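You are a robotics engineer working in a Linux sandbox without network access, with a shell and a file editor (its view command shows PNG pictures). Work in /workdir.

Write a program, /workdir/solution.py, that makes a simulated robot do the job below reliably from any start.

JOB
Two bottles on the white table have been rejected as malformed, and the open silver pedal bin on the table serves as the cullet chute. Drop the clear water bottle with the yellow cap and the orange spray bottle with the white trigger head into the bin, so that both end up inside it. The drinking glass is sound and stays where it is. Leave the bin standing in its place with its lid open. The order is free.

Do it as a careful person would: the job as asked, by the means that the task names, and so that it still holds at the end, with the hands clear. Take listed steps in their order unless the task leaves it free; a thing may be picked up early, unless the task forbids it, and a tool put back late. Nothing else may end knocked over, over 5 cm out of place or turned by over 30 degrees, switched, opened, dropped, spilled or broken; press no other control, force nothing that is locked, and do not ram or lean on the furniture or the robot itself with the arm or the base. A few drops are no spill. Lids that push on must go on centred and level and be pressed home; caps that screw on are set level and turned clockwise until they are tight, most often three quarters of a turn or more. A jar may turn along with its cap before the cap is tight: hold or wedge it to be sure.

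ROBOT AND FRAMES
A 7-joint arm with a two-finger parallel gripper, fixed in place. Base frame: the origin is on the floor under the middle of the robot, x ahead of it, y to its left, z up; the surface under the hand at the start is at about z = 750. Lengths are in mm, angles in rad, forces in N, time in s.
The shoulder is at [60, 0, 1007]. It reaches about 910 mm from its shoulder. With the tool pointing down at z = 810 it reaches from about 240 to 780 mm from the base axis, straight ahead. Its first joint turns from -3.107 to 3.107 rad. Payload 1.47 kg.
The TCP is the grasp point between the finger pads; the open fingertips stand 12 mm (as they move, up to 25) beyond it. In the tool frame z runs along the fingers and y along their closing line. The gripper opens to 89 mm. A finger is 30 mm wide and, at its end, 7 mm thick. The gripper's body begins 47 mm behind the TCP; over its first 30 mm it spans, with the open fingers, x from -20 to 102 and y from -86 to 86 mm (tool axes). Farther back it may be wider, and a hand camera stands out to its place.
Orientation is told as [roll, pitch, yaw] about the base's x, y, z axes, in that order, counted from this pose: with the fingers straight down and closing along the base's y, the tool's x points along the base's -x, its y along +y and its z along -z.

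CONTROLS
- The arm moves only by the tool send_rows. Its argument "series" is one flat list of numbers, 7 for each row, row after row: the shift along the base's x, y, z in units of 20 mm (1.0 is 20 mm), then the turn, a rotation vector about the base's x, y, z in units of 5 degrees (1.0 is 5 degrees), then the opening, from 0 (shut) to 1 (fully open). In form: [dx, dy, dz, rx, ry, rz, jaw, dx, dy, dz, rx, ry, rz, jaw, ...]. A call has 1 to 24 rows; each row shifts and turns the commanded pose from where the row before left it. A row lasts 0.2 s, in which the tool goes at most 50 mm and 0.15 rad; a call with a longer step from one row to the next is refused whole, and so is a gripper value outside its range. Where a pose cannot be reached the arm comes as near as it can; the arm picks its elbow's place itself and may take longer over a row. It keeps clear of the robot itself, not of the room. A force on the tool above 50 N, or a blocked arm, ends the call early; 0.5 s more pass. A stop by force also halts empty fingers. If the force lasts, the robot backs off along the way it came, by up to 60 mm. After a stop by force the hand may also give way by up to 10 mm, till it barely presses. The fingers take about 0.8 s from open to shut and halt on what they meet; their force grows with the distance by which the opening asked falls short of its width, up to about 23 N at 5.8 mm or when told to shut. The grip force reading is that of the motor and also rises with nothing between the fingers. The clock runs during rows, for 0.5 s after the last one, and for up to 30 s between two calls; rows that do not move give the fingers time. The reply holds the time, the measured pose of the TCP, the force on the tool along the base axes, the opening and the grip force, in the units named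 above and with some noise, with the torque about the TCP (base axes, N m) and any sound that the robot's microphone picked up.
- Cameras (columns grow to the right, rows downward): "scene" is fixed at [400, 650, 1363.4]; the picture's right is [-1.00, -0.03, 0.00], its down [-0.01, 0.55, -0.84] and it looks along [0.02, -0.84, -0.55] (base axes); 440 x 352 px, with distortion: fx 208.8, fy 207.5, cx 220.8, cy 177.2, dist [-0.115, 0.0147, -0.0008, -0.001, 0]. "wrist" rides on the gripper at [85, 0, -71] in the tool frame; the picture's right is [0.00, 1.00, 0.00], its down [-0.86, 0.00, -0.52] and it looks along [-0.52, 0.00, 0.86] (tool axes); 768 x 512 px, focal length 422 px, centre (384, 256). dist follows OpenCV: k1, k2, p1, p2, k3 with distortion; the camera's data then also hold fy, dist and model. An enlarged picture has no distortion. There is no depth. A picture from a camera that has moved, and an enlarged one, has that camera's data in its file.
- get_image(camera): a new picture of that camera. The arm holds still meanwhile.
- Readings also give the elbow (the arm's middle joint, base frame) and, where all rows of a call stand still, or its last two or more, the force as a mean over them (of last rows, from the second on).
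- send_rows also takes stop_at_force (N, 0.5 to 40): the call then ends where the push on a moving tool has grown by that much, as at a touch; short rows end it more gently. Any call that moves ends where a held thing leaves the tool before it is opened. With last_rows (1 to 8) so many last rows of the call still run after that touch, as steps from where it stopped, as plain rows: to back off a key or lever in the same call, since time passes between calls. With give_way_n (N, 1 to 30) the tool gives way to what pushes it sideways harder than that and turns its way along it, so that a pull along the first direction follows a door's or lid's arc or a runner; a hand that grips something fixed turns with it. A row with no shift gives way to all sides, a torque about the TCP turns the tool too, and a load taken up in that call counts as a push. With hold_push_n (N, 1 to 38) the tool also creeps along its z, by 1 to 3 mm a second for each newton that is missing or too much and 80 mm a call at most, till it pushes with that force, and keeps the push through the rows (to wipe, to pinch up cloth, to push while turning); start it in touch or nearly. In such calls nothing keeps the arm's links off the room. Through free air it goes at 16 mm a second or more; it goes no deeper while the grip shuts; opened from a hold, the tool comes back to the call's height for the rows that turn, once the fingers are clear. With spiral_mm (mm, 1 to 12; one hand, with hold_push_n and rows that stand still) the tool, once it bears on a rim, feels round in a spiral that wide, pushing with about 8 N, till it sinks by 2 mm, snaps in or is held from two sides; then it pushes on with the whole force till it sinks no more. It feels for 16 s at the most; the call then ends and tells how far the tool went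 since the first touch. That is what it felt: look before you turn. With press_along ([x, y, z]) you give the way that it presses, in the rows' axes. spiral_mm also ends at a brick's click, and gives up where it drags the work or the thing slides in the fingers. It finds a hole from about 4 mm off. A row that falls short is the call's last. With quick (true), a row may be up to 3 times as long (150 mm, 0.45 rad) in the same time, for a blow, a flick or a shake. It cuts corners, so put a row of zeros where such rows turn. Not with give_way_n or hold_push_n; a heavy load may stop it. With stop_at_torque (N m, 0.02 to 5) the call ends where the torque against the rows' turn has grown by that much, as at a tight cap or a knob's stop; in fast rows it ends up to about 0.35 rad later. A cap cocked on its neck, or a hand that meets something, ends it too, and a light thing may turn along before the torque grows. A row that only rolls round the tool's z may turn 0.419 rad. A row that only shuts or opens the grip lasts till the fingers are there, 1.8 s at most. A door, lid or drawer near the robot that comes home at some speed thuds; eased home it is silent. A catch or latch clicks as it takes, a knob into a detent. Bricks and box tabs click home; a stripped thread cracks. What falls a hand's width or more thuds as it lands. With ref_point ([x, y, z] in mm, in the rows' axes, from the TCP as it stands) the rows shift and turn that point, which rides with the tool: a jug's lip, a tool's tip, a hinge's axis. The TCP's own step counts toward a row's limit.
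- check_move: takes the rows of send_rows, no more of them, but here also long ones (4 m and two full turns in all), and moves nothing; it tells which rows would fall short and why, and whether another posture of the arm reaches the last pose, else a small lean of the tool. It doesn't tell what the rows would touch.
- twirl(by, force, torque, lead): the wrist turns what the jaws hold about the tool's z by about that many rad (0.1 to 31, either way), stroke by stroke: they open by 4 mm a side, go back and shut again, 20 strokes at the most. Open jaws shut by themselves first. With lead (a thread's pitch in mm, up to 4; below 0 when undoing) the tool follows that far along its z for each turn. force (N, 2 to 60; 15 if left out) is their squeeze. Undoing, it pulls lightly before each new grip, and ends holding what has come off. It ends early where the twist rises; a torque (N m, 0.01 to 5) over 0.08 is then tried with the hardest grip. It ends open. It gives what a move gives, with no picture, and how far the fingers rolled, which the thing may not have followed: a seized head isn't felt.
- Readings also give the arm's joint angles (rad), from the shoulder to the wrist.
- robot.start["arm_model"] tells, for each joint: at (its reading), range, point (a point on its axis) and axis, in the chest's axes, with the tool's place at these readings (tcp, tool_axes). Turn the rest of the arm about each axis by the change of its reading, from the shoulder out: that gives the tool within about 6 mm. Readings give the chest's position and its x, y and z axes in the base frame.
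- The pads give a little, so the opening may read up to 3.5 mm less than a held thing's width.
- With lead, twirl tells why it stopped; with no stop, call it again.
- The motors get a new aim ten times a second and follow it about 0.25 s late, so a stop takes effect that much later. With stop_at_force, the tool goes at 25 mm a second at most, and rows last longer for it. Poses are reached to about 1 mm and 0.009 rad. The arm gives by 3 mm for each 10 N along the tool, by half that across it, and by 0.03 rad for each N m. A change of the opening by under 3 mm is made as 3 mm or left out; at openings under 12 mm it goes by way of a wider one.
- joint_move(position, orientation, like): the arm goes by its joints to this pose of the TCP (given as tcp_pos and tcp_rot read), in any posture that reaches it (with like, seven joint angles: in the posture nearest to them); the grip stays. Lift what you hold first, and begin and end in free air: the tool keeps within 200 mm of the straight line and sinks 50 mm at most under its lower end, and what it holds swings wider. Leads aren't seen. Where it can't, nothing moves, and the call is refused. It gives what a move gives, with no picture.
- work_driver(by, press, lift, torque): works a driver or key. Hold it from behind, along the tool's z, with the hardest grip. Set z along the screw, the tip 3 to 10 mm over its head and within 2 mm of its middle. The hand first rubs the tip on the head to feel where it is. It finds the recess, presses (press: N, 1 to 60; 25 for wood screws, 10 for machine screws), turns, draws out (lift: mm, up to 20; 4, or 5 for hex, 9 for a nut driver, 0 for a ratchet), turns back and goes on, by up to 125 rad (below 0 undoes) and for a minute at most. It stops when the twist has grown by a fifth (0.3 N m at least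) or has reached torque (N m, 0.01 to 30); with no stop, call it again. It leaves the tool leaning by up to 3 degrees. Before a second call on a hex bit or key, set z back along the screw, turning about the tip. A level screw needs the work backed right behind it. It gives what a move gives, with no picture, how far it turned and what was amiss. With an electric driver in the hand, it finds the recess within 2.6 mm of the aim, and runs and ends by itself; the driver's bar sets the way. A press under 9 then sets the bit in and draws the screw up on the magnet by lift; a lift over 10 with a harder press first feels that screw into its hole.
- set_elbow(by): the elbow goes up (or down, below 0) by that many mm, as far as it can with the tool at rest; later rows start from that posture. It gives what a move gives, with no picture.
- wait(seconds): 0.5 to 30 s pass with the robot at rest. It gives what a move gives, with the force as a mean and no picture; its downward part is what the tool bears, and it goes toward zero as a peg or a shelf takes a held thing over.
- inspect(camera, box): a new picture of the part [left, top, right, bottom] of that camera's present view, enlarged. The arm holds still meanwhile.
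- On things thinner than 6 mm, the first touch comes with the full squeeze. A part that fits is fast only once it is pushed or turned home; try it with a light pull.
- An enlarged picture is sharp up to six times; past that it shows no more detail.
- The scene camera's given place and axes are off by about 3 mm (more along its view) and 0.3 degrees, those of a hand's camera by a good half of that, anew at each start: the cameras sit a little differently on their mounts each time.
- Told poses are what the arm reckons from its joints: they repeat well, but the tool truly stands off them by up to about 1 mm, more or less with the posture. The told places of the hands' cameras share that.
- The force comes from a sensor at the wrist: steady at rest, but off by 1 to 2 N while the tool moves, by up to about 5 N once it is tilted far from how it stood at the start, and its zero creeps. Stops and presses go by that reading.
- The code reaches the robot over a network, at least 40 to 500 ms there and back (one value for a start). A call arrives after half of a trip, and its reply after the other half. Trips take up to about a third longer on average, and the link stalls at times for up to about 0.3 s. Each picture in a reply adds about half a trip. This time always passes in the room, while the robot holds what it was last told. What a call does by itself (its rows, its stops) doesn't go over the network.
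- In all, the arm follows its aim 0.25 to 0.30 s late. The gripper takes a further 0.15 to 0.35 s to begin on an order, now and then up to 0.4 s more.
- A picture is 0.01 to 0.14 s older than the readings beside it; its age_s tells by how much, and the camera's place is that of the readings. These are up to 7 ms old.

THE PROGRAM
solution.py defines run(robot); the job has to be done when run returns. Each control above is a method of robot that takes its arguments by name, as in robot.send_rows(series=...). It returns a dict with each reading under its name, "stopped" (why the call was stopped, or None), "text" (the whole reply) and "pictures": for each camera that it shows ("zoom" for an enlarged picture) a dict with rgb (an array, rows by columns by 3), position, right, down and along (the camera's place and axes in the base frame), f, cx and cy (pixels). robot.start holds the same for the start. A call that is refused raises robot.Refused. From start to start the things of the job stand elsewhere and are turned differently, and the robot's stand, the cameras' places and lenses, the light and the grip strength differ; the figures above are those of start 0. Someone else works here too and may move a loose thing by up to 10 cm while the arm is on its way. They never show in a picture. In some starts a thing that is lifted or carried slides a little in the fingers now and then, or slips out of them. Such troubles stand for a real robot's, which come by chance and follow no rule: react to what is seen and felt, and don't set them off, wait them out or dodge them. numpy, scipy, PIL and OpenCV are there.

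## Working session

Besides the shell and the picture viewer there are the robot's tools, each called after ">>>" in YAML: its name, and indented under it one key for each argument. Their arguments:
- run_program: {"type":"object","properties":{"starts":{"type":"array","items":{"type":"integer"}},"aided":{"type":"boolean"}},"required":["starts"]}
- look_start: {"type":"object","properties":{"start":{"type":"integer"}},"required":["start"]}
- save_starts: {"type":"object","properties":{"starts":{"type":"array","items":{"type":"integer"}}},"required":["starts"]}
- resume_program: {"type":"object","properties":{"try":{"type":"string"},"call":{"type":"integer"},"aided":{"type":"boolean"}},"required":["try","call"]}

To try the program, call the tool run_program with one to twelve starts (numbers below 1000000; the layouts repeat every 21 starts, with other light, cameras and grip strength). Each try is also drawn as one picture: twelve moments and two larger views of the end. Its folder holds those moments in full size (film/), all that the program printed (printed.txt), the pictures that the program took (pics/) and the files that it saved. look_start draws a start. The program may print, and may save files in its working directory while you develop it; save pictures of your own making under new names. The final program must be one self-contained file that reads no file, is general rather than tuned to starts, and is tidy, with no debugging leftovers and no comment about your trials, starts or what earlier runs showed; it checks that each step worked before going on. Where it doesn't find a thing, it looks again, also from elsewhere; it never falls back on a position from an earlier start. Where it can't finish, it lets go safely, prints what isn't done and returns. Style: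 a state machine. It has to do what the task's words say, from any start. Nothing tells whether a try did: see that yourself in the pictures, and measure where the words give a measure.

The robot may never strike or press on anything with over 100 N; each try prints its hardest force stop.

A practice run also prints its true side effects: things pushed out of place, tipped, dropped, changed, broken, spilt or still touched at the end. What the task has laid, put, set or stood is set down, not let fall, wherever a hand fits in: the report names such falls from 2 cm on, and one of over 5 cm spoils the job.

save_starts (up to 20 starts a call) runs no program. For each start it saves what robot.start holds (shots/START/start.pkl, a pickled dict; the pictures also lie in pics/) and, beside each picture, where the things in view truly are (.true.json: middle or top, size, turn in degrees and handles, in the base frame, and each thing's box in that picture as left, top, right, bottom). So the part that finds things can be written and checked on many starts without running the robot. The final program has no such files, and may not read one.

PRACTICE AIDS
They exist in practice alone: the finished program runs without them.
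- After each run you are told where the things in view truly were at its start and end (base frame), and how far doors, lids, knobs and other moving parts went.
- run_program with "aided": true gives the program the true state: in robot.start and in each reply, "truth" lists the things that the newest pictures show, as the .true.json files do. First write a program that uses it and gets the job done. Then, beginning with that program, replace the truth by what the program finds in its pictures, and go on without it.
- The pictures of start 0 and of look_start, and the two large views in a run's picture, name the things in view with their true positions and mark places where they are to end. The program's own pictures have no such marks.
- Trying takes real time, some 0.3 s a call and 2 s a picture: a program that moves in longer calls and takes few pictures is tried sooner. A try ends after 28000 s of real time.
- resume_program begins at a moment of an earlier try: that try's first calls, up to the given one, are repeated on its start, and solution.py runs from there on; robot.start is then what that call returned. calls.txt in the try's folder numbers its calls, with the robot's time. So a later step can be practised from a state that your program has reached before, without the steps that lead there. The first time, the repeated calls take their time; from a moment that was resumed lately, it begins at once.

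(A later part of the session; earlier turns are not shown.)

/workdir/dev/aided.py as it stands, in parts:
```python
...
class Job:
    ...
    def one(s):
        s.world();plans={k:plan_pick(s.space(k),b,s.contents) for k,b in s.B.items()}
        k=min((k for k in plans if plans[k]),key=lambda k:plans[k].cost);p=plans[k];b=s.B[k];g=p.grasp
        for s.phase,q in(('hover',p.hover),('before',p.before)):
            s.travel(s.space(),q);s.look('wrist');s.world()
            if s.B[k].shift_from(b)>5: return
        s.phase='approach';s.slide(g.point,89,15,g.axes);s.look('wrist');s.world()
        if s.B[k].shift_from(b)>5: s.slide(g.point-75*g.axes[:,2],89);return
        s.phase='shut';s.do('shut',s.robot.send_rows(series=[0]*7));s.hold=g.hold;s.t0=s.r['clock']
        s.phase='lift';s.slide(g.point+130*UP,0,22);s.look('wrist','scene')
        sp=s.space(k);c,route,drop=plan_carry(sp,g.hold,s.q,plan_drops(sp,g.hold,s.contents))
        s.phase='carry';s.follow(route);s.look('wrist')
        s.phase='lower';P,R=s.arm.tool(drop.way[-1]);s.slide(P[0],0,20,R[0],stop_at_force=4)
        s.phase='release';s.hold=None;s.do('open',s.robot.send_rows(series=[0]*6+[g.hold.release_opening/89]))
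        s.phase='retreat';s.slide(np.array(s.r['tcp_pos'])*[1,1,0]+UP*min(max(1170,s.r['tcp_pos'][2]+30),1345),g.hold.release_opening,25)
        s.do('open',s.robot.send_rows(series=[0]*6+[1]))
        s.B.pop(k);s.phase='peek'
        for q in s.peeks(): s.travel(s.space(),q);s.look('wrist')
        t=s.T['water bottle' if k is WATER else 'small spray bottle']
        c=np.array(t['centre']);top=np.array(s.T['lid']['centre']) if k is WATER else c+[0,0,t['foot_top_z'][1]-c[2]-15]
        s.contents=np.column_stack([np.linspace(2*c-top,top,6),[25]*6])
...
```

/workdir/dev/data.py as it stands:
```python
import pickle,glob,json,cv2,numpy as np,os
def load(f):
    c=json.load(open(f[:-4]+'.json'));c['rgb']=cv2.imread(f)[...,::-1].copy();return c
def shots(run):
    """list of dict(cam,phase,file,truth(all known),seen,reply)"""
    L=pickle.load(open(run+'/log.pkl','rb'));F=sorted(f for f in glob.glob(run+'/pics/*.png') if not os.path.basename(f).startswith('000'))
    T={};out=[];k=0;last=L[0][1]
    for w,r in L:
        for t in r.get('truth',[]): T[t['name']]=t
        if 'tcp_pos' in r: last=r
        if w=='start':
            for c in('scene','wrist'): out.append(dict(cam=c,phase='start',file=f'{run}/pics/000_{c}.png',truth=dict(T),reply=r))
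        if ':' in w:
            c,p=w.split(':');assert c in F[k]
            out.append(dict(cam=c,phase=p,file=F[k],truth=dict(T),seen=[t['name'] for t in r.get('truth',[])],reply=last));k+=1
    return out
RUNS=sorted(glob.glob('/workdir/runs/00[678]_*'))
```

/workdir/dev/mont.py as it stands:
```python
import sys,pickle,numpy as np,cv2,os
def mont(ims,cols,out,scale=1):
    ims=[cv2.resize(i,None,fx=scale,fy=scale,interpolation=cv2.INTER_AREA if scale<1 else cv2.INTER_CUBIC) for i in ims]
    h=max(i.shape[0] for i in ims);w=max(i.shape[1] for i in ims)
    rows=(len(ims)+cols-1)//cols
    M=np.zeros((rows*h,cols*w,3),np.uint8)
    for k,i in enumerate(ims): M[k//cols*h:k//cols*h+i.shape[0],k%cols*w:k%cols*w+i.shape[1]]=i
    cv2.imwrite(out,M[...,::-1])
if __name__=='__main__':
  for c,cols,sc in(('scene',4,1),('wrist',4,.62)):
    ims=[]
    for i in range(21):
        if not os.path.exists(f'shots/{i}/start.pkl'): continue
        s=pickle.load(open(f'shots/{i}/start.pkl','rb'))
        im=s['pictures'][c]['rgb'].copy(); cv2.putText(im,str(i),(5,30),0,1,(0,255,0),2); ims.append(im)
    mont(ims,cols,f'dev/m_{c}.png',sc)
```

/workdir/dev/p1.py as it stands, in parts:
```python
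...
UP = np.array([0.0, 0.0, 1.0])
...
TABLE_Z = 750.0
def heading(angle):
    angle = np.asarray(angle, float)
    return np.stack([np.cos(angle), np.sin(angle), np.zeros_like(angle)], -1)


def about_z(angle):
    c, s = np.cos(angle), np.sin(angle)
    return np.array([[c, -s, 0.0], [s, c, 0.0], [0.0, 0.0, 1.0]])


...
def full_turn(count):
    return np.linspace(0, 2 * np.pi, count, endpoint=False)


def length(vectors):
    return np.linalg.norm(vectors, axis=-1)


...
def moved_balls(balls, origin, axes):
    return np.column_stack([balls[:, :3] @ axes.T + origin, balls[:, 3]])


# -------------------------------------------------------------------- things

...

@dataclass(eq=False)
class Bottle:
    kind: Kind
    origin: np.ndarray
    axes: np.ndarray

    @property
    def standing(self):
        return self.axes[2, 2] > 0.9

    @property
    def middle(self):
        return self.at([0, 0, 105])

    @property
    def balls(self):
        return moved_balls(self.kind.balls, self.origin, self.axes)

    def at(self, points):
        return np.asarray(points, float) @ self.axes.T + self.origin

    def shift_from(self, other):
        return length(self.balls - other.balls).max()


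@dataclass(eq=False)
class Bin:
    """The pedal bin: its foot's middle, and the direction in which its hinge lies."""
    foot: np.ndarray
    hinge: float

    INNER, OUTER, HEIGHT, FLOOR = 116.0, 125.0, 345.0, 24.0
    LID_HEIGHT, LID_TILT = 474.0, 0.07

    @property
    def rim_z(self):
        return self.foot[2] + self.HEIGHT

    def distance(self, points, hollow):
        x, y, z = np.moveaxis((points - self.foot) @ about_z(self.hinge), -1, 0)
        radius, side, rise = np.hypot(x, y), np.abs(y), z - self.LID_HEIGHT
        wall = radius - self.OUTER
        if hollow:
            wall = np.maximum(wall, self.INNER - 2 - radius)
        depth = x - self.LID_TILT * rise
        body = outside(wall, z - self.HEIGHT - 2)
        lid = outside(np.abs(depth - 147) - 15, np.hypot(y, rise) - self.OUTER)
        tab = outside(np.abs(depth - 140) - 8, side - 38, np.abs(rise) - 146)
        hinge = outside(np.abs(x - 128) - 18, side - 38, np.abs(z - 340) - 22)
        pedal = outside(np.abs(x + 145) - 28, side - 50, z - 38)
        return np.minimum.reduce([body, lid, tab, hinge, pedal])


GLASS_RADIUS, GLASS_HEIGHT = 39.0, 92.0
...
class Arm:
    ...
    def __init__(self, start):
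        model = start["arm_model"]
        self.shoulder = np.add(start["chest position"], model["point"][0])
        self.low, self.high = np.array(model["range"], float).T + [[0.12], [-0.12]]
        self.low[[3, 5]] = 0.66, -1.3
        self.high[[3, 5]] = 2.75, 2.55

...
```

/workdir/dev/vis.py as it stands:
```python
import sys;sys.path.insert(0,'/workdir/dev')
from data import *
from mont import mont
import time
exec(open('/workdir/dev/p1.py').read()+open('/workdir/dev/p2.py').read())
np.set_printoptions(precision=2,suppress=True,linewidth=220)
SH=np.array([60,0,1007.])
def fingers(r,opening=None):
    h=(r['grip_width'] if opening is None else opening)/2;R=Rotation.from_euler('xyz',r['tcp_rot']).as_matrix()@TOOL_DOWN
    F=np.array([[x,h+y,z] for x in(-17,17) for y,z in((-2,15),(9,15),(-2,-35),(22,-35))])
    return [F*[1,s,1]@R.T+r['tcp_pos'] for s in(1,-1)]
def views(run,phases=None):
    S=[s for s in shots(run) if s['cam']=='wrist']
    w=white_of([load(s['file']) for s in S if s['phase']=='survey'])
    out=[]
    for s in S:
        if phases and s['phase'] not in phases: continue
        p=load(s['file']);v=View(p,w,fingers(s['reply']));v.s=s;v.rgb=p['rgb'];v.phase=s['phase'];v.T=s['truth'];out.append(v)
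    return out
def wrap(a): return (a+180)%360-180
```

View /workdir/dev/a.png

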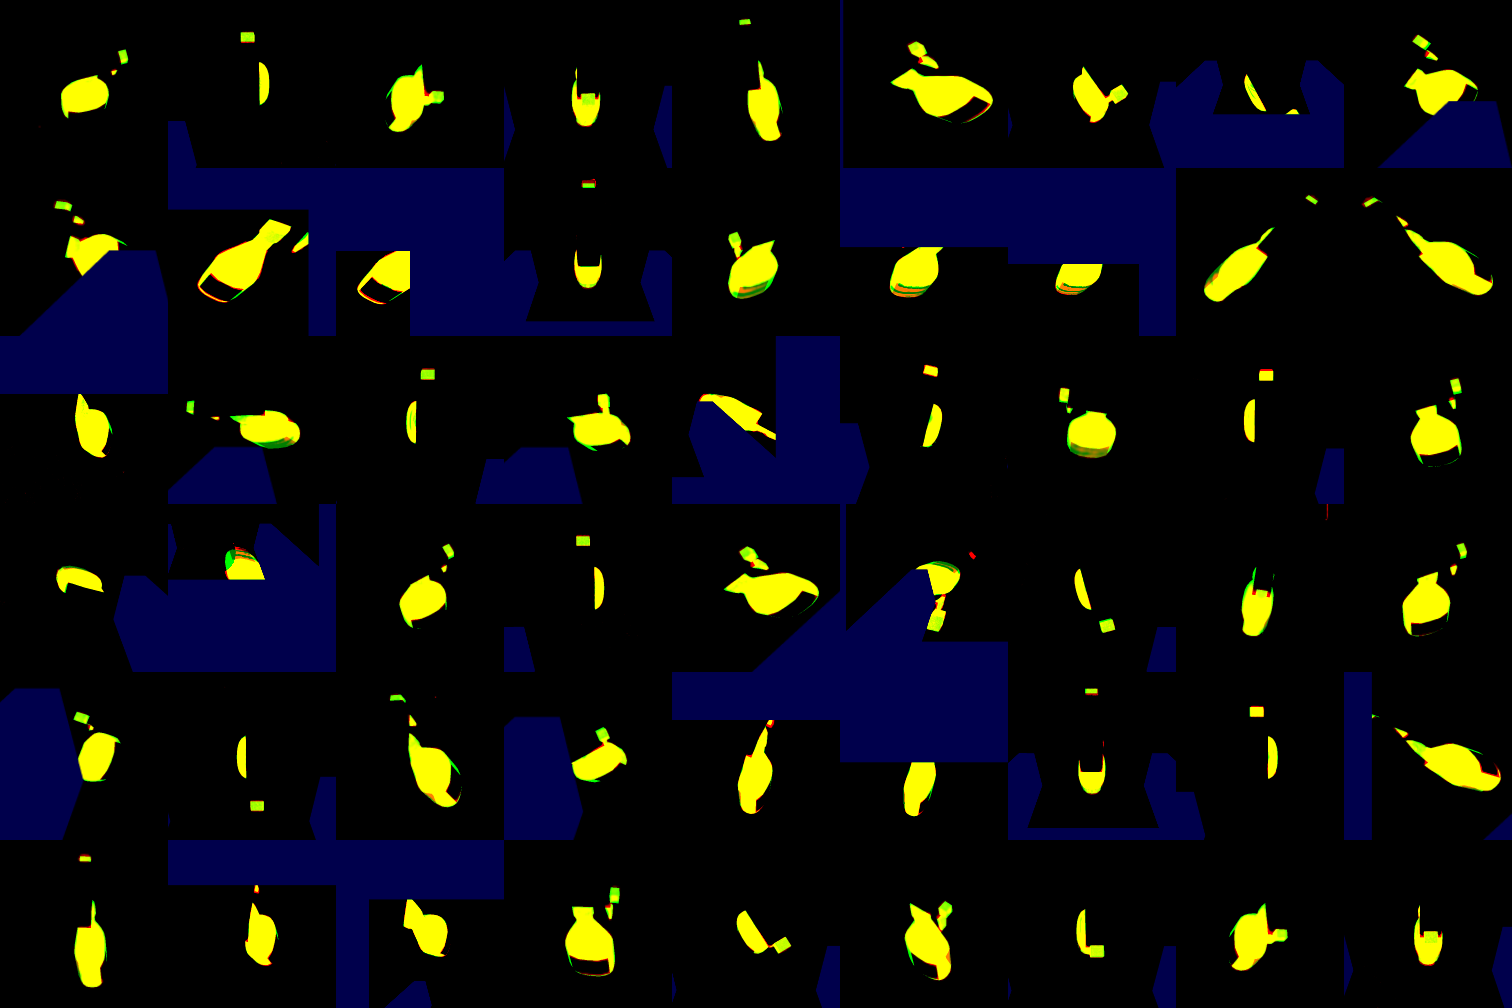

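```bash
cd /workdir/dev && cp p1.py p1_old.py && python - <<'E'
s=open('p1.py').read()
a=s.index("# -------------------------------------------------------------------- things");b=s.index("@dataclass(eq=False)\nclass Bottle")
s=s[:a]+'''def block(xs, ys, zs):
    return np.array([[x, y, z] for x in xs for y in ys for z in zs], float)


def slab(side_view, thickness):
    return np.array([[x, y * thickness, z] for x, z in side_view for y in (-0.5, 0.5)])


def rings(*sections, count=16):
    """Points on level circles, each given as (radius, height)."""
    return np.vstack([radius * heading(full_turn(count)) + z * UP for radius, z in sections])


def ovals(*sections):
    """Points on level, squarish ovals, each given as (half length, half width, height)."""
    circle = heading(full_turn(20))
    oval = np.sign(circle) * np.abs(circle) ** 0.8
    return np.vstack([oval * [x, y, 0] + z * UP for x, y, z in sections])


# -------------------------------------------------------------------- things

@dataclass(frozen=True, eq=False)
class Kind:
    """A bottle's shape: z runs up from its base and x toward the nozzle, if it has one."""
    name: str
    colour: str
    mark: float         # the height of the coloured part by which it is spotted
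    solids: tuple       # convex parts, each with how much of the colour it shows
    plain: np.ndarray   # the part that shows by its outline only
    balls: np.ndarray


def label(side, colourful):
    bend = [(-33, 14), (-17, 24), (0, 26), (17, 24), (33, 14)]
    return [(np.array([[x, side * y, z] for x, y in ends for z in (8, 60)]), colourful)
            for ends in zip(bend, bend[1:])]


WATER = Kind(
    "water bottle", "yellow", 209,
    solids=((rings((16, 200), (15.5, 216)), 1),),
    plain=rings((30, 2), (32, 12), (32, 140), (26, 168), (14, 192)),
    balls=np.array([[0, 0, 24, 36], [0, 0, 55, 34], [0, 0, 85, 34], [0, 0, 115, 34],
                    [0, 0, 145, 33], [0, 0, 175, 24], [0, 0, 202, 20]], float))
SPRAY = Kind(
    "spray bottle", "orange", 75,
    solids=((ovals((38, 23, 0), (41, 26, 18), (41, 26, 43), (41, 26, 75)), 1),
            (ovals((41, 26, 75), (34, 22, 94), (21, 17, 119), (13, 13, 137)), 1),
            (rings((13.5, 137), (13, 192)), 1),
            (rings((16, 163), (16, 180)), 1),
            (block((45, 58), (-8, 8), (204, 220)), 1),
            (slab([(33, 196), (45, 180), (43, 157), (39, 157)], 12), 1),
            (slab([(45, 223), (45, 199), (-20, 193), (-37, 193), (-30, 223)], 25), 0),
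            (slab([(-20, 193), (-37, 193), (-39, 180)], 25), 0),
            *label(-1, 0), *label(1, 0.6)),
    plain=slab([(45, 223), (45, 199), (-39, 180), (-30, 223)], 24),
    balls=np.array(
        [[x, 0, z, 30] for x in (-16, 16) for z in (22, 50, 78)]
        + [[-9, 0, 108, 26], [9, 0, 108, 26], [0, 0, 140, 18], [0, 0, 170, 20], [-20, 0, 198, 26],
           [5, 0, 208, 21], [30, 0, 208, 21], [49, 0, 212, 14], [39, 0, 180, 13],
           [40, 0, 160, 12]], float))


'''+s[b:]
s=s.replace('''        return length(self.balls - other.balls).max()
''','''        return length(self.balls - other.balls).max()

    def moved(self, steps):
        """Shifted along x and y, turned about z, lifted, and tilted about x and y, at its mark."""
        x, y, yaw, z, roll, pitch = np.pad(steps, (0, 6 - len(steps)))
        axes = Rotation.from_rotvec(np.array([roll, pitch, yaw]) / 60).as_matrix() @ self.axes
        return placed(self.kind, self.mark + [x, y, z], axes)


def placed(kind, mark, axes):
    return Bottle(kind, mark - kind.mark * axes[:, 2], axes)
''')
s=s.replace('''    @property
    def balls(self):
        return moved_balls(self.kind''','''    @property
    def mark(self):
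        return self.at([0, 0, self.kind.mark])

    @property
    def balls(self):
        return moved_balls(self.kind''')
s=s.replace('''    LID_HEIGHT, LID_TILT = 474.0, 0.07

    @property
    def rim_z(self):
        return self.foot[2] + self.HEIGHT
''','''    LID_HEIGHT, LID_TILT = 474.0, 0.07
    LID = (rings((125, 134), (125, 145), (100, 154), (60, 161), (0, 163), count=60)
           @ [[LID_TILT, 0, 1], [0, 1, 0], [1, 0, 0]] + LID_HEIGHT * UP)
    TAB = block((144, 152), (-36, 36), (598, 615))
    PEDAL = block((-170, -120), (-48, 48), (32, 39))

    @property
    def mouth(self):
        return self.foot + self.HEIGHT * UP

    def rim(self, radius):
        return self.mouth + rings((radius, 0), count=120)

    def at(self, points):
        return points @ about_z(-self.hinge) + self.foot
''')
open('p1.py','w').write(s)
E
cat > p2.py <<'E'

# -------------------------------------------------------------------- vision

GRID = 2.5          # the step of a search over the table
WINDOW_PIXEL = 1.6  # the size of a pixel, at the bottle, when its pose is fitted


def ramp(values, low, high):
    return np.clip((values - low) / (high - low), 0, 1)


def pick_up(image, pixels):
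    """The image's values at a table of pixels, and zero beyond its border."""
    return cv2.remap(image, pixels.astype(np.float32), None, cv2.INTER_LINEAR)


def white_of(pictures):
    """The colour that the white table has in a camera's pictures."""
    pixels = np.vstack([np.asarray(p["rgb"])[::4, ::4].reshape(-1, 3) for p in pictures])
    palest = pixels.min(1) >= np.percentile(pixels.min(1), 88)
    return np.median(pixels[palest], 0).astype(np.float32)


@dataclass(eq=False)
class Camera:
    position: np.ndarray
    axes: np.ndarray
    focal: float
    centre: np.ndarray
    shape: tuple

    def depth(self, points):
        return np.maximum((points - self.position) @ self.axes[:, 2], 10)

    def pixels(self, points):
        across = (points - self.position) @ self.axes[:, :2]
        return self.centre + self.focal * across / self.depth(points)[..., None]

    def sample(self, image, points):
        return pick_up(image, self.pixels(points))

    def outline(self, solid):
        """Pixels spread evenly round a convex solid."""
        corners = cv2.convexHull(self.pixels(solid).astype(np.float32))[:, 0]
        corners = np.vstack([corners, corners[0]])
        way = np.r_[0, np.cumsum(length(np.diff(corners, axis=0)))]
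        return np.column_stack([np.interp(np.linspace(0, way[-1], 90), way, c) for c in corners.T])

    def draw(self, solids):
        """Convex solids, as (corners, shade), painted from the farthest to the nearest."""
        canvas = np.zeros((3 * self.shape[0], 3 * self.shape[1]), np.uint8)
        for corners, shade in sorted(solids, key=lambda s: -length(s[0].mean(0) - self.position)):
            hull = cv2.convexHull(np.rint(3 * self.pixels(corners) + 1).astype(np.int32))
            cv2.fillConvexPoly(canvas, hull, 255 * shade)
        return cv2.resize(canvas, self.shape[::-1], interpolation=cv2.INTER_AREA) / np.float32(255)

    def beside(self, *solids):
        """A mask of what these convex solids leave free."""
        ahead = [solid[self.depth(solid) > 10] for solid in solids]
        return 1 - self.draw([(solid, 1) for solid in ahead if len(solid)])


class View:
    """A picture of the hand's camera, sorted into colours, darkness, thin lines and edges."""

    def __init__(self, picture, white, hand):
        rgb = cv2.GaussianBlur(np.asarray(picture["rgb"], np.float32), (0, 0), 0.7) / white
        self.camera = Camera(
            np.asarray(picture["position"], float),
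            np.column_stack([picture["right"], picture["down"], picture["along"]]),
            picture["f"], np.array([picture["cx"], picture["cy"]]) - 0.5, rgb.shape[:2])
        self.clear = self.camera.beside(*hand)
        red, green, blue = np.moveaxis(rgb, -1, 0)
        vivid = (red - blue) / (red + 0.03)
        glowing = ramp(vivid + 0.2 * ramp(red, 0.6, 1), 0.56, 0.68)
        yellowness = (green ** 2 - blue ** 2) / np.maximum(red ** 2 - blue ** 2, 1e-4)
        warm = ramp(vivid, 0.3, 0.5) * ramp(red, 0.1, 0.16)
        by_red = cv2.dilate(warm * (yellowness < 0.06), np.ones((5, 5), np.uint8))
        self.colours = {
            "orange": warm * ramp(yellowness - 0.09 * glowing, 0.44, 0.36) * (1 - by_red),
            "yellow": warm * glowing * ramp(yellowness, 0.47, 0.53)}
        self.grey = rgb.mean(2)
        self.dark = ramp(self.grey, 0.3, 0.12)
        light = np.log(self.grey + 0.1)
        self.lines = ramp(
            cv2.morphologyEx(light, cv2.MORPH_BLACKHAT, np.ones((7, 7), np.uint8)), 0.03, 0.15)
        light = cv2.GaussianBlur(light, (0, 0), 1.2)
        self.slopes = np.dstack(np.gradient(light)[::-1]) * self.clear[..., None]

    def edges_along(self, curve, slack=0, weight=1):
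        """The share of a curve in the picture that has an edge along it, within some pixels."""
        runs = np.gradient(curve, axis=0)
        runs /= length(runs)[:, None] + 1e-9
        beside = curve + np.arange(-slack, slack + 1)[:, None, None] * runs[:, ::-1] * [1, -1]
        slopes = pick_up(self.slopes, beside)
        power = (slopes ** 2).sum(2).mean(0)
        along = (power - 4 * ((slopes * runs).sum(2) ** 2).mean(0)) / (power + 0.012 ** 2)
        return (np.maximum(along, -0.2) * weight).mean()

    def past(self, pail):
        """A mask of what neither the hand nor the top of the bin hides."""
        return self.clear * self.camera.beside(pail.at(Bin.LID), pail.rim(Bin.OUTER + 3))


class Window:
    """The part of a view in which a bottle's colour is compared with its shape."""

    def __init__(self, view, bottle, pail):
        self.view, camera = view, view.camera
        spot, radius = (bottle.mark, 48) if bottle.kind is WATER else (bottle.middle, 165)
        size, zoom = int(2 * radius / WINDOW_PIXEL), camera.depth(spot) / camera.focal / WINDOW_PIXEL
        centre = size / 2 - zoom * (camera.pixels(spot) - camera.centre)
        self.camera = replace(camera, focal=zoom * camera.focal, centre=centre, shape=(size, size))
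        pixels = camera.centre + (np.dstack(np.meshgrid(*[range(size)] * 2)) - centre) / zoom
        self.clear = pick_up(view.past(pail), pixels)
        self.seen = pick_up(view.colours[bottle.kind.colour], pixels)
        # A patch that runs out of the window is some larger thing of the same colour.
        patches = cv2.connectedComponents((self.seen > 0.1).astype(np.uint8))[1]
        at_border = np.r_[patches[[0, -1]].ravel(), patches[:, [0, -1]].ravel()]
        self.clear *= ~np.isin(patches, at_border[at_border > 0])
        self.seen *= self.clear


def overlap(bottle, windows):
    """How well the bottle's coloured parts and the colour seen cover each other: up to 1."""
    solids = [(bottle.at(corners), shade) for corners, shade in bottle.kind.solids]
    both, either = 0.0, 40.0
    for window in windows:
        drawn = window.camera.draw(solids) * window.clear
        both += np.minimum(drawn, window.seen).sum()
        either += np.maximum(drawn, window.seen).sum()
    return both / either


def likeness(bottle, windows):
    plain = bottle.at(bottle.kind.plain)
    edges = [w.view.edges_along(w.view.camera.outline(plain), 2) for w in windows]
    return overlap(bottle, windows) + 0.15 * np.mean(edges)


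def climb(score, count, step):
    """The numbers near zero that give the highest score."""
    simplex = np.vstack([np.zeros(count), step * np.eye(count)])
    return minimize(lambda numbers: -score(numbers), simplex[0], method="Nelder-Mead", options={
        "initial_simplex": simplex, "xatol": 0.3, "fatol": 1e-3, "maxfev": 40 * count}).x


def fitted(bottle, windows, step=3.0):
    """The pose near the bottle's that fits best. Only a fallen spray bottle can lie aslant."""
    count = 6 if bottle.kind is SPRAY and not bottle.standing else 3
    return bottle.moved(climb(lambda steps: likeness(bottle.moved(steps), windows), count, step))


def windows_on(bottle, views, pail):
    windows = [Window(view, bottle, pail) for view in views]
    return [window for window in windows if window.clear.mean() > 0.1]


def level_grid(middle, reach, height):
    steps = np.arange(-reach, reach + 1, GRID)
    x, y = np.meshgrid(middle[0] + steps, middle[1] + steps)
    return np.dstack([x, y, np.full_like(x, height)])


def best_spot(views, images, grid, pattern):
    """Where on the grid the images best show rings (inner, outer, weight), and how strongly."""
    radius = length(level_grid([0, 0], GRID * np.ceil(pattern[-1][1] / GRID), 0))
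    kernel = 0
    for inner, outer, weight in pattern:
        ring = (radius >= inner) & (radius <= outer)
        kernel = kernel + weight * ring / ring.sum()
    votes = cv2.filter2D(
        sum(view.camera.sample(image, grid) for view, image in zip(views, images)), -1, kernel)
    return grid.reshape(-1, 3)[votes.argmax()], votes.max()


def table_grid(height):
    return level_grid([0, 0], 1100, TABLE_Z + height)


def find_bottle(kind, views, pail):
    """The bottle on the table, standing or fallen, or None."""
    images = [view.colours[kind.colour] * view.past(pail) for view in views]
    if kind is WATER:
        pattern, upright, fallen = ((0, 13, 1), (26, 38, -2)), [(0, 0, 0)], [
            (0, 90, yaw) for yaw in range(0, 360, 3)]
    else:
        pattern, upright = ((0, 32, 1),), [(0, 0, yaw) for yaw in range(0, 360, 20)]
        fallen = [(roll, tilt, yaw) for roll in range(0, 360, 90) for tilt in (90, 60)
                  for yaw in range(0, 360, 20)]
    found = []
    for height, turns in ((kind.mark, upright), (32, fallen)):
        spot, votes = best_spot(views, images, table_grid(height), pattern)
        windows = windows_on(placed(kind, spot, np.eye(3)), views, pail)
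        if votes < 0.3 or not windows:
            continue
        guesses = [placed(kind, spot, axes)
                   for axes in Rotation.from_euler("zyz", turns, degrees=True).as_matrix()]
        for kept, step in ((4, 8.0), (1, 4.0)):
            guesses.sort(key=lambda guess: -likeness(guess, windows))
            guesses = [fitted(guess, windows, step) for guess in guesses[:kept]]
        found.append((overlap(guesses[0], windows), guesses[0]))
        if found[-1][0] > 0.8 and votes > 1.1:
            break
    DBG['b']=[round(float(f[0]),2) for f in found],round(float(votes),2)
    score, bottle = max(found, key=lambda pair: pair[0], default=(0, None))
    return bottle if score > 0.55 else None


def rim_support(views, pail):
    """How much of this bin's rim the views show, counted in full circles."""
    rim, inside = pail.rim(Bin.INNER + 1), pail.rim(Bin.INNER - 7)[None]
    return sum(view.edges_along(view.camera.pixels(rim), 0, view.camera.sample(view.dark, inside))
               for view in views)


def fitted_rim(views, pail):
    def shifted(steps):
        return Bin(pail.foot + [*steps, 0], pail.hinge)
    return shifted(climb(lambda steps: rim_support(views, shifted(steps)), 2, 2.0))


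def find_bin(views):
    """The bin, by its black opening in a bright rim and by its lid and pedal; or None."""
    mouth, _ = best_spot(views, [(2 * view.dark - 1) * view.clear for view in views],
                         table_grid(Bin.HEIGHT), ((0, 100, 0.4), (100, 114, 0.6), (118, 132, -1)))
    pail = fitted_rim(views, Bin(mouth - Bin.HEIGHT * UP, 0.0))
    if rim_support(views, pail) < 0.5:
        return None
    hinges = full_turn(240)
    fit = np.zeros(len(hinges))
    for view in views:
        beside_body = view.camera.beside(pail.foot + rings((131, 0), (131, Bin.HEIGHT)))
        for i, hinge in enumerate(hinges):
            lid, tab, pedal = (view.camera.outline(Bin(pail.foot, hinge).at(solid))
                               for solid in (Bin.LID, Bin.TAB, Bin.PEDAL))
            fit[i] += (view.edges_along(lid, 2) + 0.4 * view.edges_along(tab, 2)
                       + 0.4 * view.edges_along(pedal, 1, pick_up(beside_body, pedal[None])))
    hinge = hinges[fit.argmax()]
    rival = fit[np.cos(hinges - hinge) < 0.95].max()
    return Bin(pail.foot, hinge) if fit.max() > 1.3 * rival + 0.15 else None


def find_glass(views):
    """Balls that stand for the glass, found by the thin dark line of its rim; or None."""
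    rim, votes = best_spot(views, [view.lines * view.clear for view in views],
                           table_grid(GLASS_HEIGHT), ((24, 33, -0.7), (37, 40.5, 1), (45, 56, -1)))
    DBG['g']=votes
    if votes < 0.5:
        return None
    centres = rim + rings(*[(GLASS_RADIUS - 13, -z) for z in (12, 42, 72)], count=8)
    return np.column_stack([centres, np.full(len(centres), 20)])


def seen_inside(kind, views, pail):
    """Whether the bottle's colour shows through the bin's opening."""
    grid = level_grid(pail.foot, Bin.INNER, pail.mouth[2])
    opening = length(grid - pail.mouth) < Bin.INNER - 5
    areas = [(view.camera.sample(view.colours[kind.colour] * (1 - view.dark), grid) * opening).sum()
             for view in views]
    DBG['a']=np.array(areas)*GRID**2
    return max(areas, default=0) * GRID ** 2 > 40


def find_contents(views, pail):
    """Balls for a bottle in the bin, under its bright top, which is where two views agree on it."""
    best, top = 0.3, np.zeros((0, 3))
    for height in np.arange(Bin.FLOOR + 30, Bin.HEIGHT + 60, 6):
        grid = level_grid(pail.foot, Bin.INNER, TABLE_Z + height)
        bright = [view.camera.sample(
            np.maximum(ramp(view.grey, 0.4, 0.5), view.colours["yellow"])
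            * (1 - view.camera.beside(pail.rim(Bin.INNER - 6))), grid) for view in views]
        agreed = np.min(bright, 0)
        score = agreed.sum() / (np.max(bright, 0).sum() + 20)
        if score > best:
            best, top = score, grid[agreed > 0.5]
    DBG['c']=best,top.mean(0)
    return top
DBG={}
E
cat > v5.py <<'E'
from vis import *
def tb(T,k):
    if k is WATER: t=T['water bottle'];return Bottle(WATER,np.r_[t['centre'][:2],750.],np.eye(3))
    t=T['small spray bottle'];a=np.radians(t['yaw']+180);return Bottle(SPRAY,np.r_[t['centre'][:2],750.]-8.3*heading(a),about_z(a))
def err(b,T):
    if b is None: return 'NONE'
    t=tb(T,b.kind);return f"{(b.origin-t.origin)[:2].round(1)} {wrap(np.degrees(np.arctan2(*b.axes[1::-1,0])-np.arctan2(*t.axes[1::-1,0])))*(b.kind is SPRAY):.0f}"
if __name__=='__main__':
  for r in RUNS:
    A=views(r);V=[v for v in A if v.phase=='survey'];T=V[-1].T;t=A[-1].T['pedal bin'];pail=Bin(np.r_[t['centre'][:2],750.],np.radians(t['yaw']+90))
    print(r[-8:],end=' ')
    for k in(WATER,SPRAY):
        t=time.time();b=find_bottle(k,V,pail);print(err(b,T),DBG['b'],round(time.time()-t,1),end=' | ')
    print()
E
python v5.py
```

```text
6_start0 [ 2.4 -1. ] 0 ([0.82, 0.5], 1.0) 0.7 | [ 2.6 -1.9] 1 ([0.86], 1.56) 1.1 | 
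_start19 [-2.4  4.8] 0 ([0.79, 0.36], 0.99) 0.9 | [-2.3  2.6] -2 ([0.83], 2.78) 1.7 | 
6_start2 [-0.2 -2.5] 0 ([0.85], 2.0) 0.3 | [ 0.2 -1.6] 1 ([0.9], 1.85) 0.8 | 
6_start8 [-2.2  0.2] 0 ([0.85], 1.97) 0.3 | [-2.8  1.6] 2 ([0.87], 2.0) 1.1 | 
_start10 [2.  2.8] 0 ([0.87], 2.0) 0.3 | [0.4 4.9] 2 ([0.89], 1.98) 1.2 | 
_start11 [1.1 1.7] 0 ([0.86], 2.0) 0.3 | [1.6 4.4] 2 ([0.86], 1.62) 1.3 | 
7_start3 [-3.1 -2.1] 0 ([0.77, 0.41], 1.0) 0.9 | [-1.6 -3.9] 2 ([0.85], 2.94) 1.6 | 
7_start4 [-0.9  1.5] 0 ([0.8, 0.3], 0.87) 1.0 | [2.1 0.8] 2 ([0.86], 2.7) 1.7 | 
7_start5 [2.1 0.6] 0 ([0.81, 0.34], 1.0) 0.8 | [3.2 1.1] -1 ([0.83], 1.84) 1.6 | 
7_start6 [-1.3  2.9] 0 ([0.76, 0.45], 0.93) 0.8 | [-0.7  3.8] -1 ([0.85], 1.94) 1.1 | 
7_start7 [ 2.1 -2.5] 0 ([0.81], 2.87) 0.3 | [ 2.9 -1.8] -2 ([0.87], 1.98) 1.6 | 
7_start9 [ 1.  -1.9] 0 ([0.81, 0.5], 0.9) 0.8 | [-2.1 -2.4] 2 ([0.84], 2.0) 1.2 | 
_start12 [ 1.6 -0.2] 0 ([0.74, 0.35], 1.0) 1.1 | [0.4 1.1] 2 ([0.89], 1.53) 1.1 | 
_start13 [1.6 5. ] 0 ([0.78, 0.66], 1.03) 1.0 | [0.7 5.5] 2 ([0.86], 2.0) 1.0 | 
_start14 [ 1.4 -0.6] 0 ([0.85], 2.0) 0.4 | [0.8 0.4] 3 ([0.83], 1.75) 1.8 | 
_start15 [-0.4  2.3] 0 ([0.85], 2.0) 0.4 | [-0.9  3.8] 1 ([0.86], 2.0) 1.4 | 
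_start16 [ 2.4 -1.3] 0 ([0.83], 1.88) 0.3 | [ 2.3 -1.2] 0 ([0.87], 1.35) 1.2 | 
_start17 [-3.   0.6] 0 ([0.82], 2.0) 0.3 | [-0.6  2.4] 3 ([0.82], 2.11) 1.7 | 
_start18 [-0.5  0.2] 0 ([0.82, 0.51], 1.0) 0.9 | [-1.8  2.2] -0 ([0.87], 1.53) 1.1 | 
_start20 [-74.1 -97.7] 0 ([0.62, 0.7], 1.0) 0.8 | [ 1.  -2.4] 2 ([0.83, 0.59], 1.0) 3.6 | 
_start23 [-0.5 -4.2] 0 ([0.83], 2.0) 0.3 | [-0.2 -3.9] 2 ([0.87], 1.87) 1.2 | 
_start25 [-3.8 -3.9] 0 ([0.81], 2.95) 0.4 | [-2.8 -4.7] 1 ([0.85], 2.7) 1.5 | 
_start29 [-2.5  0.1] 0 ([0.84], 1.98) 0.3 | [-2.6  1.9] 2 ([0.86], 2.0) 1.2 | 
_start40 [-0.7 -0.9] 0 ([0.82], 2.0) 0.3 | [ 1.1 -1.7] -2 ([0.85], 2.81) 1.4 | 
```

```bash
cd /workdir/dev && cat > v6.py <<'E'
from v5 import *
caps={(r,h0,h1):[] for r in(14.5,15.2,16) for h0,h1 in((200,216),(203,216),(202,215))}
for r in RUNS:
    A=views(r);V=[v for v in A if v.phase=='survey'];t=A[-1].T['pedal bin'];pail=Bin(np.r_[t['centre'][:2],750.],np.radians(t['yaw']+90))
    out='';last=None
    for i,v in enumerate(A):
        if v.phase in('hover','before','approach'):
            nxt=[x for x in A[i:] if x.phase=='approach'][0]
            k=WATER if length(np.subtract(nxt.s['reply']['tcp_pos'],v.T['water bottle']['centre'])[:2])<20 else SPRAY
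            b=tb(v.T,k);W=windows_on(b,[v],pail)
            if not W: out+=' nowin';continue
            f=fitted(b,W)
            out+=(' |'+k.name[0] if v.phase=='hover' else '')+f" {overlap(b,W):.2f}>{overlap(f,W):.2f}({f.shift_from(b):.1f})"
            if k is WATER:
                for c in caps:
                    kk=replace(WATER,solids=((rings((c[0],c[1]),(c[0],c[2])),1),));caps[c].append(overlap(fitted(replace(f,kind=kk),W,1),W))
        if v.phase=='peek' and A[i-1].phase=='peek':
            P=[A[i-1],v];a=[]
            for k in(WATER,SPRAY): seen_inside(k,P,pail);a.append(int(DBG['a'].max()))
            find_contents(P,pail);c=DBG['c'];T=v.T
            ref=np.array(T['lid']['centre']) if a[1]<40 else np.r_[T['small spray bottle']['centre'][:2],T['small spray bottle']['foot_top_z'][1]]
            out+=f" in{a} {c[0]:.2f}{(c[1]-ref).round().astype(int)}"
    print(r[-2:],out)
for c in caps: print(c,np.mean(caps[c]).round(3))
E
python v6.py 2>&1 | grep -v Warn; cat > v7.py <<'E'
from v5 import *
ims=[]
for r in('006_start19','008_start17','008_start29','009_start29'):
    A=views('/workdir/runs/'+r,['lost']);V=A[-3:];t=A[-1].T['pedal bin'];pail=Bin(np.r_[t['centre'][:2],750.],np.radians(t['yaw']+90))
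    t=time.time();b=find_bottle(SPRAY,V,pail);print(r,DBG['b'],time.time()-t,b.at([8.3,0,112]),np.degrees(np.arccos(b.axes[2])),V[-1].T['small spray bottle'],find_glass(V) is not None,DBG['g'])
    for w in windows_on(b,V,pail):
        d=w.camera.draw([(b.at(c),s) for c,s in SPRAY.solids])*w.clear
        ims.append((255*np.dstack([w.seen,d,.3*(1-w.clear)])).astype(np.uint8))
mont(ims,5,'a.png',1.2)
E
python v7.py
```

```text
  ret = um.true_divide(
  out+=f" in{a} {c[0]:.2f}{(c[1]-ref).round().astype(int)}"
t0  |s 0.72>0.85(2.5) 0.59>0.71(2.2) 0.63>0.81(3.6) in[0, 147] 0.68[-1  1 -9] |w 0.75>0.84(2.2) 0.74>0.79(2.0) 0.64>0.67(1.7) in[375, 222] 0.69[-13  30 -27]
19  |w 0.60>0.80(4.7) 0.62>0.81(5.5) 0.61>0.85(5.0) in[347, 0] 0.40[-1  4  6] |s 0.68>0.85(3.6) 0.72>0.86(3.5) 0.00>0.00(3.5)
t2  |s 0.68>0.80(2.0) 0.56>0.75(2.4) 0.77>0.88(1.1) in[0, 508] 0.40[  5  25 -15] |w 0.78>0.85(1.8) 0.78>0.85(2.0) 0.80>0.84(1.6) in[444, 416] 0.49[-60  64 -51]
t8  |w 0.77>0.83(1.9) 0.77>0.82(1.3) 0.79>0.80(0.9) in[388, 0] 0.46[  3   3 -78] |s 0.82>0.90(2.6) 0.78>0.89(3.0) 0.73>0.79(1.3) in[352, 302] 0.62[-39   7  -3]
10  |s 0.62>0.85(3.1) 0.37>0.60(2.5) 0.56>0.73(2.9) in[0, 474] 0.72[-27 -11  -7] |w 0.68>0.86(3.5) 0.72>0.86(2.6) 0.74>0.87(2.8) in[121, 530] 0.38[-18  -3 -34]
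11  |w 0.66>0.86(3.9) 0.61>0.83(4.8) 0.65>0.81(3.2) in[389, 0] 0.36[ 4  0 12] |s 0.72>0.83(3.1) 0.64>0.79(3.5) 0.44>0.59(2.5) in[388, 209] 0.64[-33 -22  -3]
t3  |w 0.68>0.81(3.6) 0.69>0.82(3.1) 0.78>0.80(2.0) in[378, 0] 0.59[-4 -1 -6] |s 0.64>0.86(3.0) 0.50>0.72(2.6) 0.00>0.00(2.4) in[374, 177] 0.66[-43   1  -9]
t4  |w 0.76>0.82(1.8) 0.72>0.80(2.4) 0.67>0.78(3.7) in[395, 0] 0.47[2 1 6] |s 0.61>0.73(2.6) 0.53>0.62(2.2) 0.70>0.79(0.8) in[346, 189] 0.65[-41  24 -15]
t5  |s 0.53>0.81(3.8) 0.39>0.72(3.5) 0.60>0.89(2.7) in[0, 138] 0.65[-3 -1  3] |w 0.84>0.85(0.4) 0.84>0.84(0.2) 0.84>0.85(0.5) in[410, 139] 0.72[-38   0  -9]
t6  |w 0.67>0.83(3.6) 0.66>0.83(3.5) 0.72>0.83(3.1) in[382, 0] 0.38[  0   4 -12] |s 0.85>0.85(0.3) 0.80>0.81(0.4) 0.73>0.77(1.2) in[387, 312] 0.35[-55  57 -15]
t7  |s 0.80>0.86(0.6) 0.72>0.75(0.4) 0.70>0.87(1.5) in[0, 128] 0.76[ 0 -3 -3] |w 0.68>0.86(3.5) 0.69>0.86(3.0) 0.77>0.87(2.2) in[338, 199] 0.66[-29  -4  -3]
t9  |w 0.80>0.86(1.5) 0.81>0.86(1.2) 0.77>0.87(2.4) in[29, 1] 0.30[-9223372036854775808 -9223372036854775808 -9223372036854775808] |s 0.74>0.86(2.3) 0.53>0.76(2.2) 0.62>0.74(2.6) in[60, 1218] 0.54[-53  31 -42]
12  |s 0.79>0.88(1.7) 0.64>0.77(1.0) 0.70>0.88(2.1) in[0, 171] 0.77[-1  3 -3] |w 0.77>0.83(2.0) 0.81>0.86(1.1) 0.81>0.84(0.8) in[396, 178] 0.59[-28  23  -9]
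13  |w 0.66>0.82(3.4) 0.64>0.79(3.8) 0.63>0.77(3.8) in[446, 0] 0.53[  3  10 -24] |s 0.74>0.84(3.1) 0.39>0.78(4.3) 0.46>0.79(3.4) in[456, 1129] 0.76[-18  62 -51]
14  |s 0.61>0.76(1.3) 0.48>0.79(2.9) 0.00>0.00(3.0) in[0, 826] 0.65[ 32 -22 -30] |w 0.76>0.84(1.9) 0.78>0.82(1.6) 0.74>0.80(1.5) in[253, 1034] 0.56[-22   8 -61]
15  |w 0.83>0.85(0.5) 0.83>0.86(0.8) 0.85>0.87(0.9) in[110, 0] 0.51[  7 -65 -88] |s 0.80>0.86(1.0) 0.60>0.64(0.8) 0.68>0.74(1.3) in[93, 866] 0.71[-72  10 -43]
16  |s 0.73>0.86(2.6) 0.54>0.70(1.9) 0.00>0.01(3.0) in[0, 116] 0.72[ 0 -1 -3] |w 0.77>0.77(1.3) 0.77>0.78(0.9) 0.76>0.81(1.2) in[344, 139] 0.67[ 26  10 -27]
17  |s 0.73>0.81(1.3) 0.69>0.77(1.0) 0.83>0.86(0.3) |w 0.82>0.85(0.9) 0.81>0.85(1.2) 0.84>0.87(0.9) in[381, 0] 0.39[ 4  0 -6]
18  |w 0.77>0.80(1.1) 0.77>0.79(1.2) 0.77>0.81(1.5) in[21, 0] 0.30[-9223372036854775808 -9223372036854775808 -9223372036854775808] |s 0.76>0.84(1.5) 0.74>0.79(1.6) 0.59>0.69(2.8) in[18, 862] 0.45[  2   6 -15]
20  |s 0.68>0.86(2.7) 0.44>0.75(2.9) 0.62>0.80(2.3) in[0, 315] 0.71[ -2  -1 -15] |w 0.71>0.75(2.4) 0.72>0.76(2.0) 0.62>0.69(3.5) in[382, 173] 0.74[ 21  37 -15]
23  |s 0.54>0.71(1.9) 0.55>0.75(2.6) 0.71>0.89(2.0) in[0, 338] 0.68[ 2  7 -3] |w 0.78>0.83(1.5) 0.76>0.83(1.8) 0.73>0.86(2.6) in[439, 324] 0.66[-7 40 -9]
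25  |w 0.76>0.84(2.1) 0.79>0.83(1.3) 0.81>0.82(0.9) in[391, 0] 0.47[ 1 -2  6] |s 0.53>0.76(2.3) 0.40>0.63(2.9) 0.58>0.76(2.2) in[347, 406] 0.59[-44  22 -15]
29  |w 0.77>0.84(1.7) 0.75>0.83(1.8) 0.78>0.81(1.6) in[388, 0] 0.50[1 1 6] |s 0.81>0.89(2.4) 0.76>0.87(2.1) 0.00>0.00(1.9) |s 0.77>0.85(1.7) 0.62>0.76(1.4) 0.00>0.00(2.7)
40  |w 0.79>0.82(1.6) 0.82>0.84(0.7) 0.83>0.86(0.7) in[346, 0] 0.41[ 2  0 12] |s 0.82>0.85(1.5) 0.83>0.87(1.7) 0.00>0.00(2.0) in[355, 289] 0.64[-39   2  -3]
(14.5, 200, 216) 0.824
(14.5, 203, 216) 0.82
(14.5, 202, 215) 0.813
(15.2, 200, 216) 0.843
(15.2, 203, 216) 0.844
(15.2, 202, 215) 0.844
(16, 200, 216) 0.798
(16, 203, 216) 0.802
(16, 202, 215) 0.81
006_start19 ([0.29, 0.67], 1.89) 4.69183349609375 [ 691.91 -381.01  764.36] [151.17 117.41  98.25] {'name': 'small spray bottle', 'centre': [691.0, -387.0, 772.0], 'size': [99.0, 52.0, 225.0], 'yaw': -1.0, 'tilt': 95, 'foot_top_z': [735.0, 809.0]} True 1.3975346
008_start17 ([0.48, 0.86], 1.77) 6.1696319580078125 [813.58 460.98 797.86] [168.95  79.62  86.27] {'name': 'small spray bottle', 'centre': [817.0, 460.0, 795.0], 'size': [99.0, 52.0, 225.0], 'yaw': -125.0, 'tilt': 83, 'foot_top_z': [730.0, 859.0]} True 1.3616755
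008_start29 ([0.4, 0.85], 1.99) 4.459918737411499 [636.46 534.95 828.1 ] [ 91.28 147.11  57.14] {'name': 'small spray bottle', 'centre': [636.0, 534.0, 828.0], 'size': [99.0, 52.0, 225.0], 'yaw': 96.0, 'tilt': 58, 'foot_top_z': [745.0, 911.0]} False 0.45703235
009_start29 ([0.39, 0.8], 2.73) 5.632066011428833 [717.59 386.87 771.74] [90.68  4.51 94.45] {'name': 'small spray bottle', 'centre': [716.0, 387.0, 772.0], 'size': [99.0, 52.0, 225.0], 'yaw': -101.0, 'tilt': 95, 'foot_top_z': [735.0, 809.0]} True 1.6105105
```

View /workdir/dev/a.png

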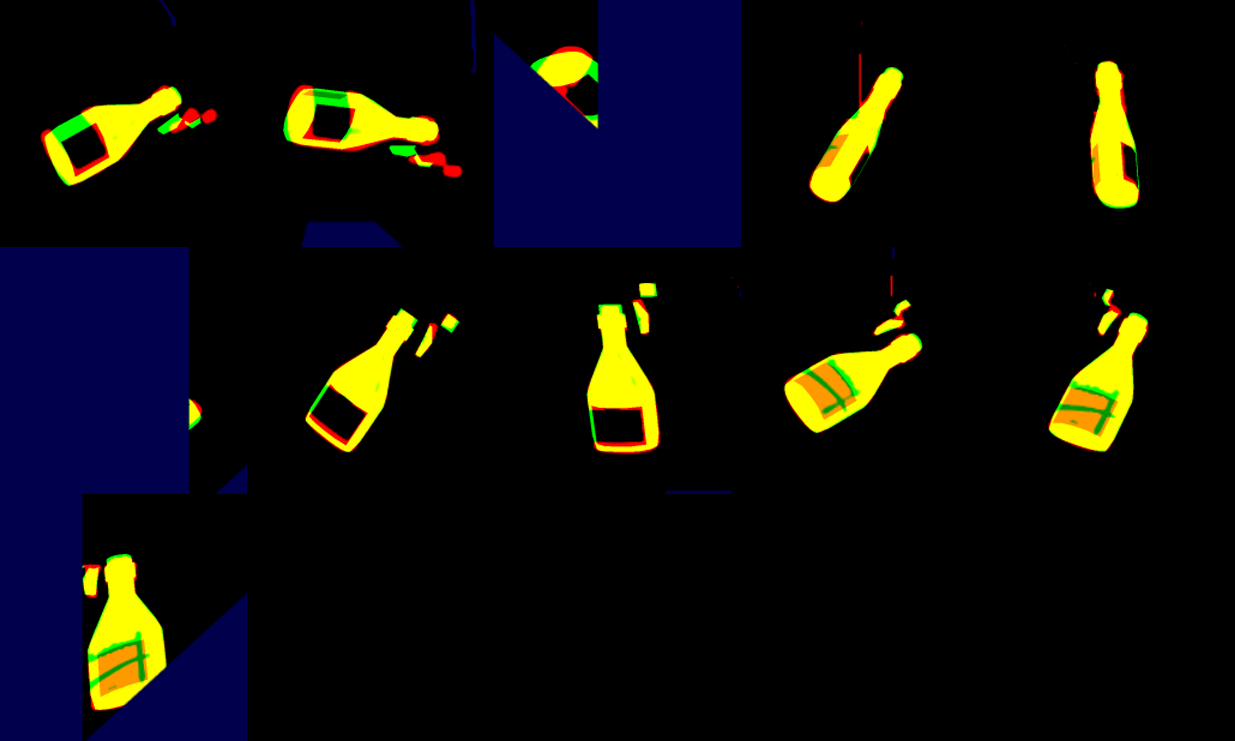

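```bash
cd /workdir/dev && python - <<'E'
from v5 import *
ims=[]
for r in('007_start9','008_start18','008_start15','008_start14'):
    A=views('/workdir/runs/'+r,['peek'])
    for v in A:
        im=(255*(v.rgb/255)**.6).astype(np.uint8);ims.append(im)
    print(A[1].T['water bottle'],A[1].T['lid']['centre'],A[1].T['pedal bin']['centre'])
mont(ims,4,'a.png',.55)
E
```

```text
{'name': 'water bottle', 'centre': [542.0, -3.0, 806.0], 'size': [64.0, 64.0, 213.0], 'yaw': 142.0, 'tilt': 90, 'foot_top_z': [770.0, 842.0]} [604.0, 79.0, 806.0] [555.0, -12.0, 922.0]
{'name': 'water bottle', 'centre': [639.0, 30.0, 806.0], 'size': [64.0, 64.0, 213.0], 'yaw': 179.0, 'tilt': 90, 'foot_top_z': [766.0, 846.0]} [638.0, -73.0, 806.0] [625.0, 30.0, 922.0]
{'name': 'water bottle', 'centre': [573.0, 1.0, 806.0], 'size': [64.0, 64.0, 213.0], 'yaw': -177.0, 'tilt': 90, 'foot_top_z': [765.0, 847.0]} [576.0, 103.0, 904.0] [571.0, 1.0, 922.0]
{'name': 'water bottle', 'centre': [432.0, 253.0, 856.0], 'size': [64.0, 64.0, 213.0], 'yaw': 80.0, 'tilt': 0, 'foot_top_z': [750.0, 963.0]} [432.0, 253.0, 960.0] [546.0, -26.0, 922.0]
```

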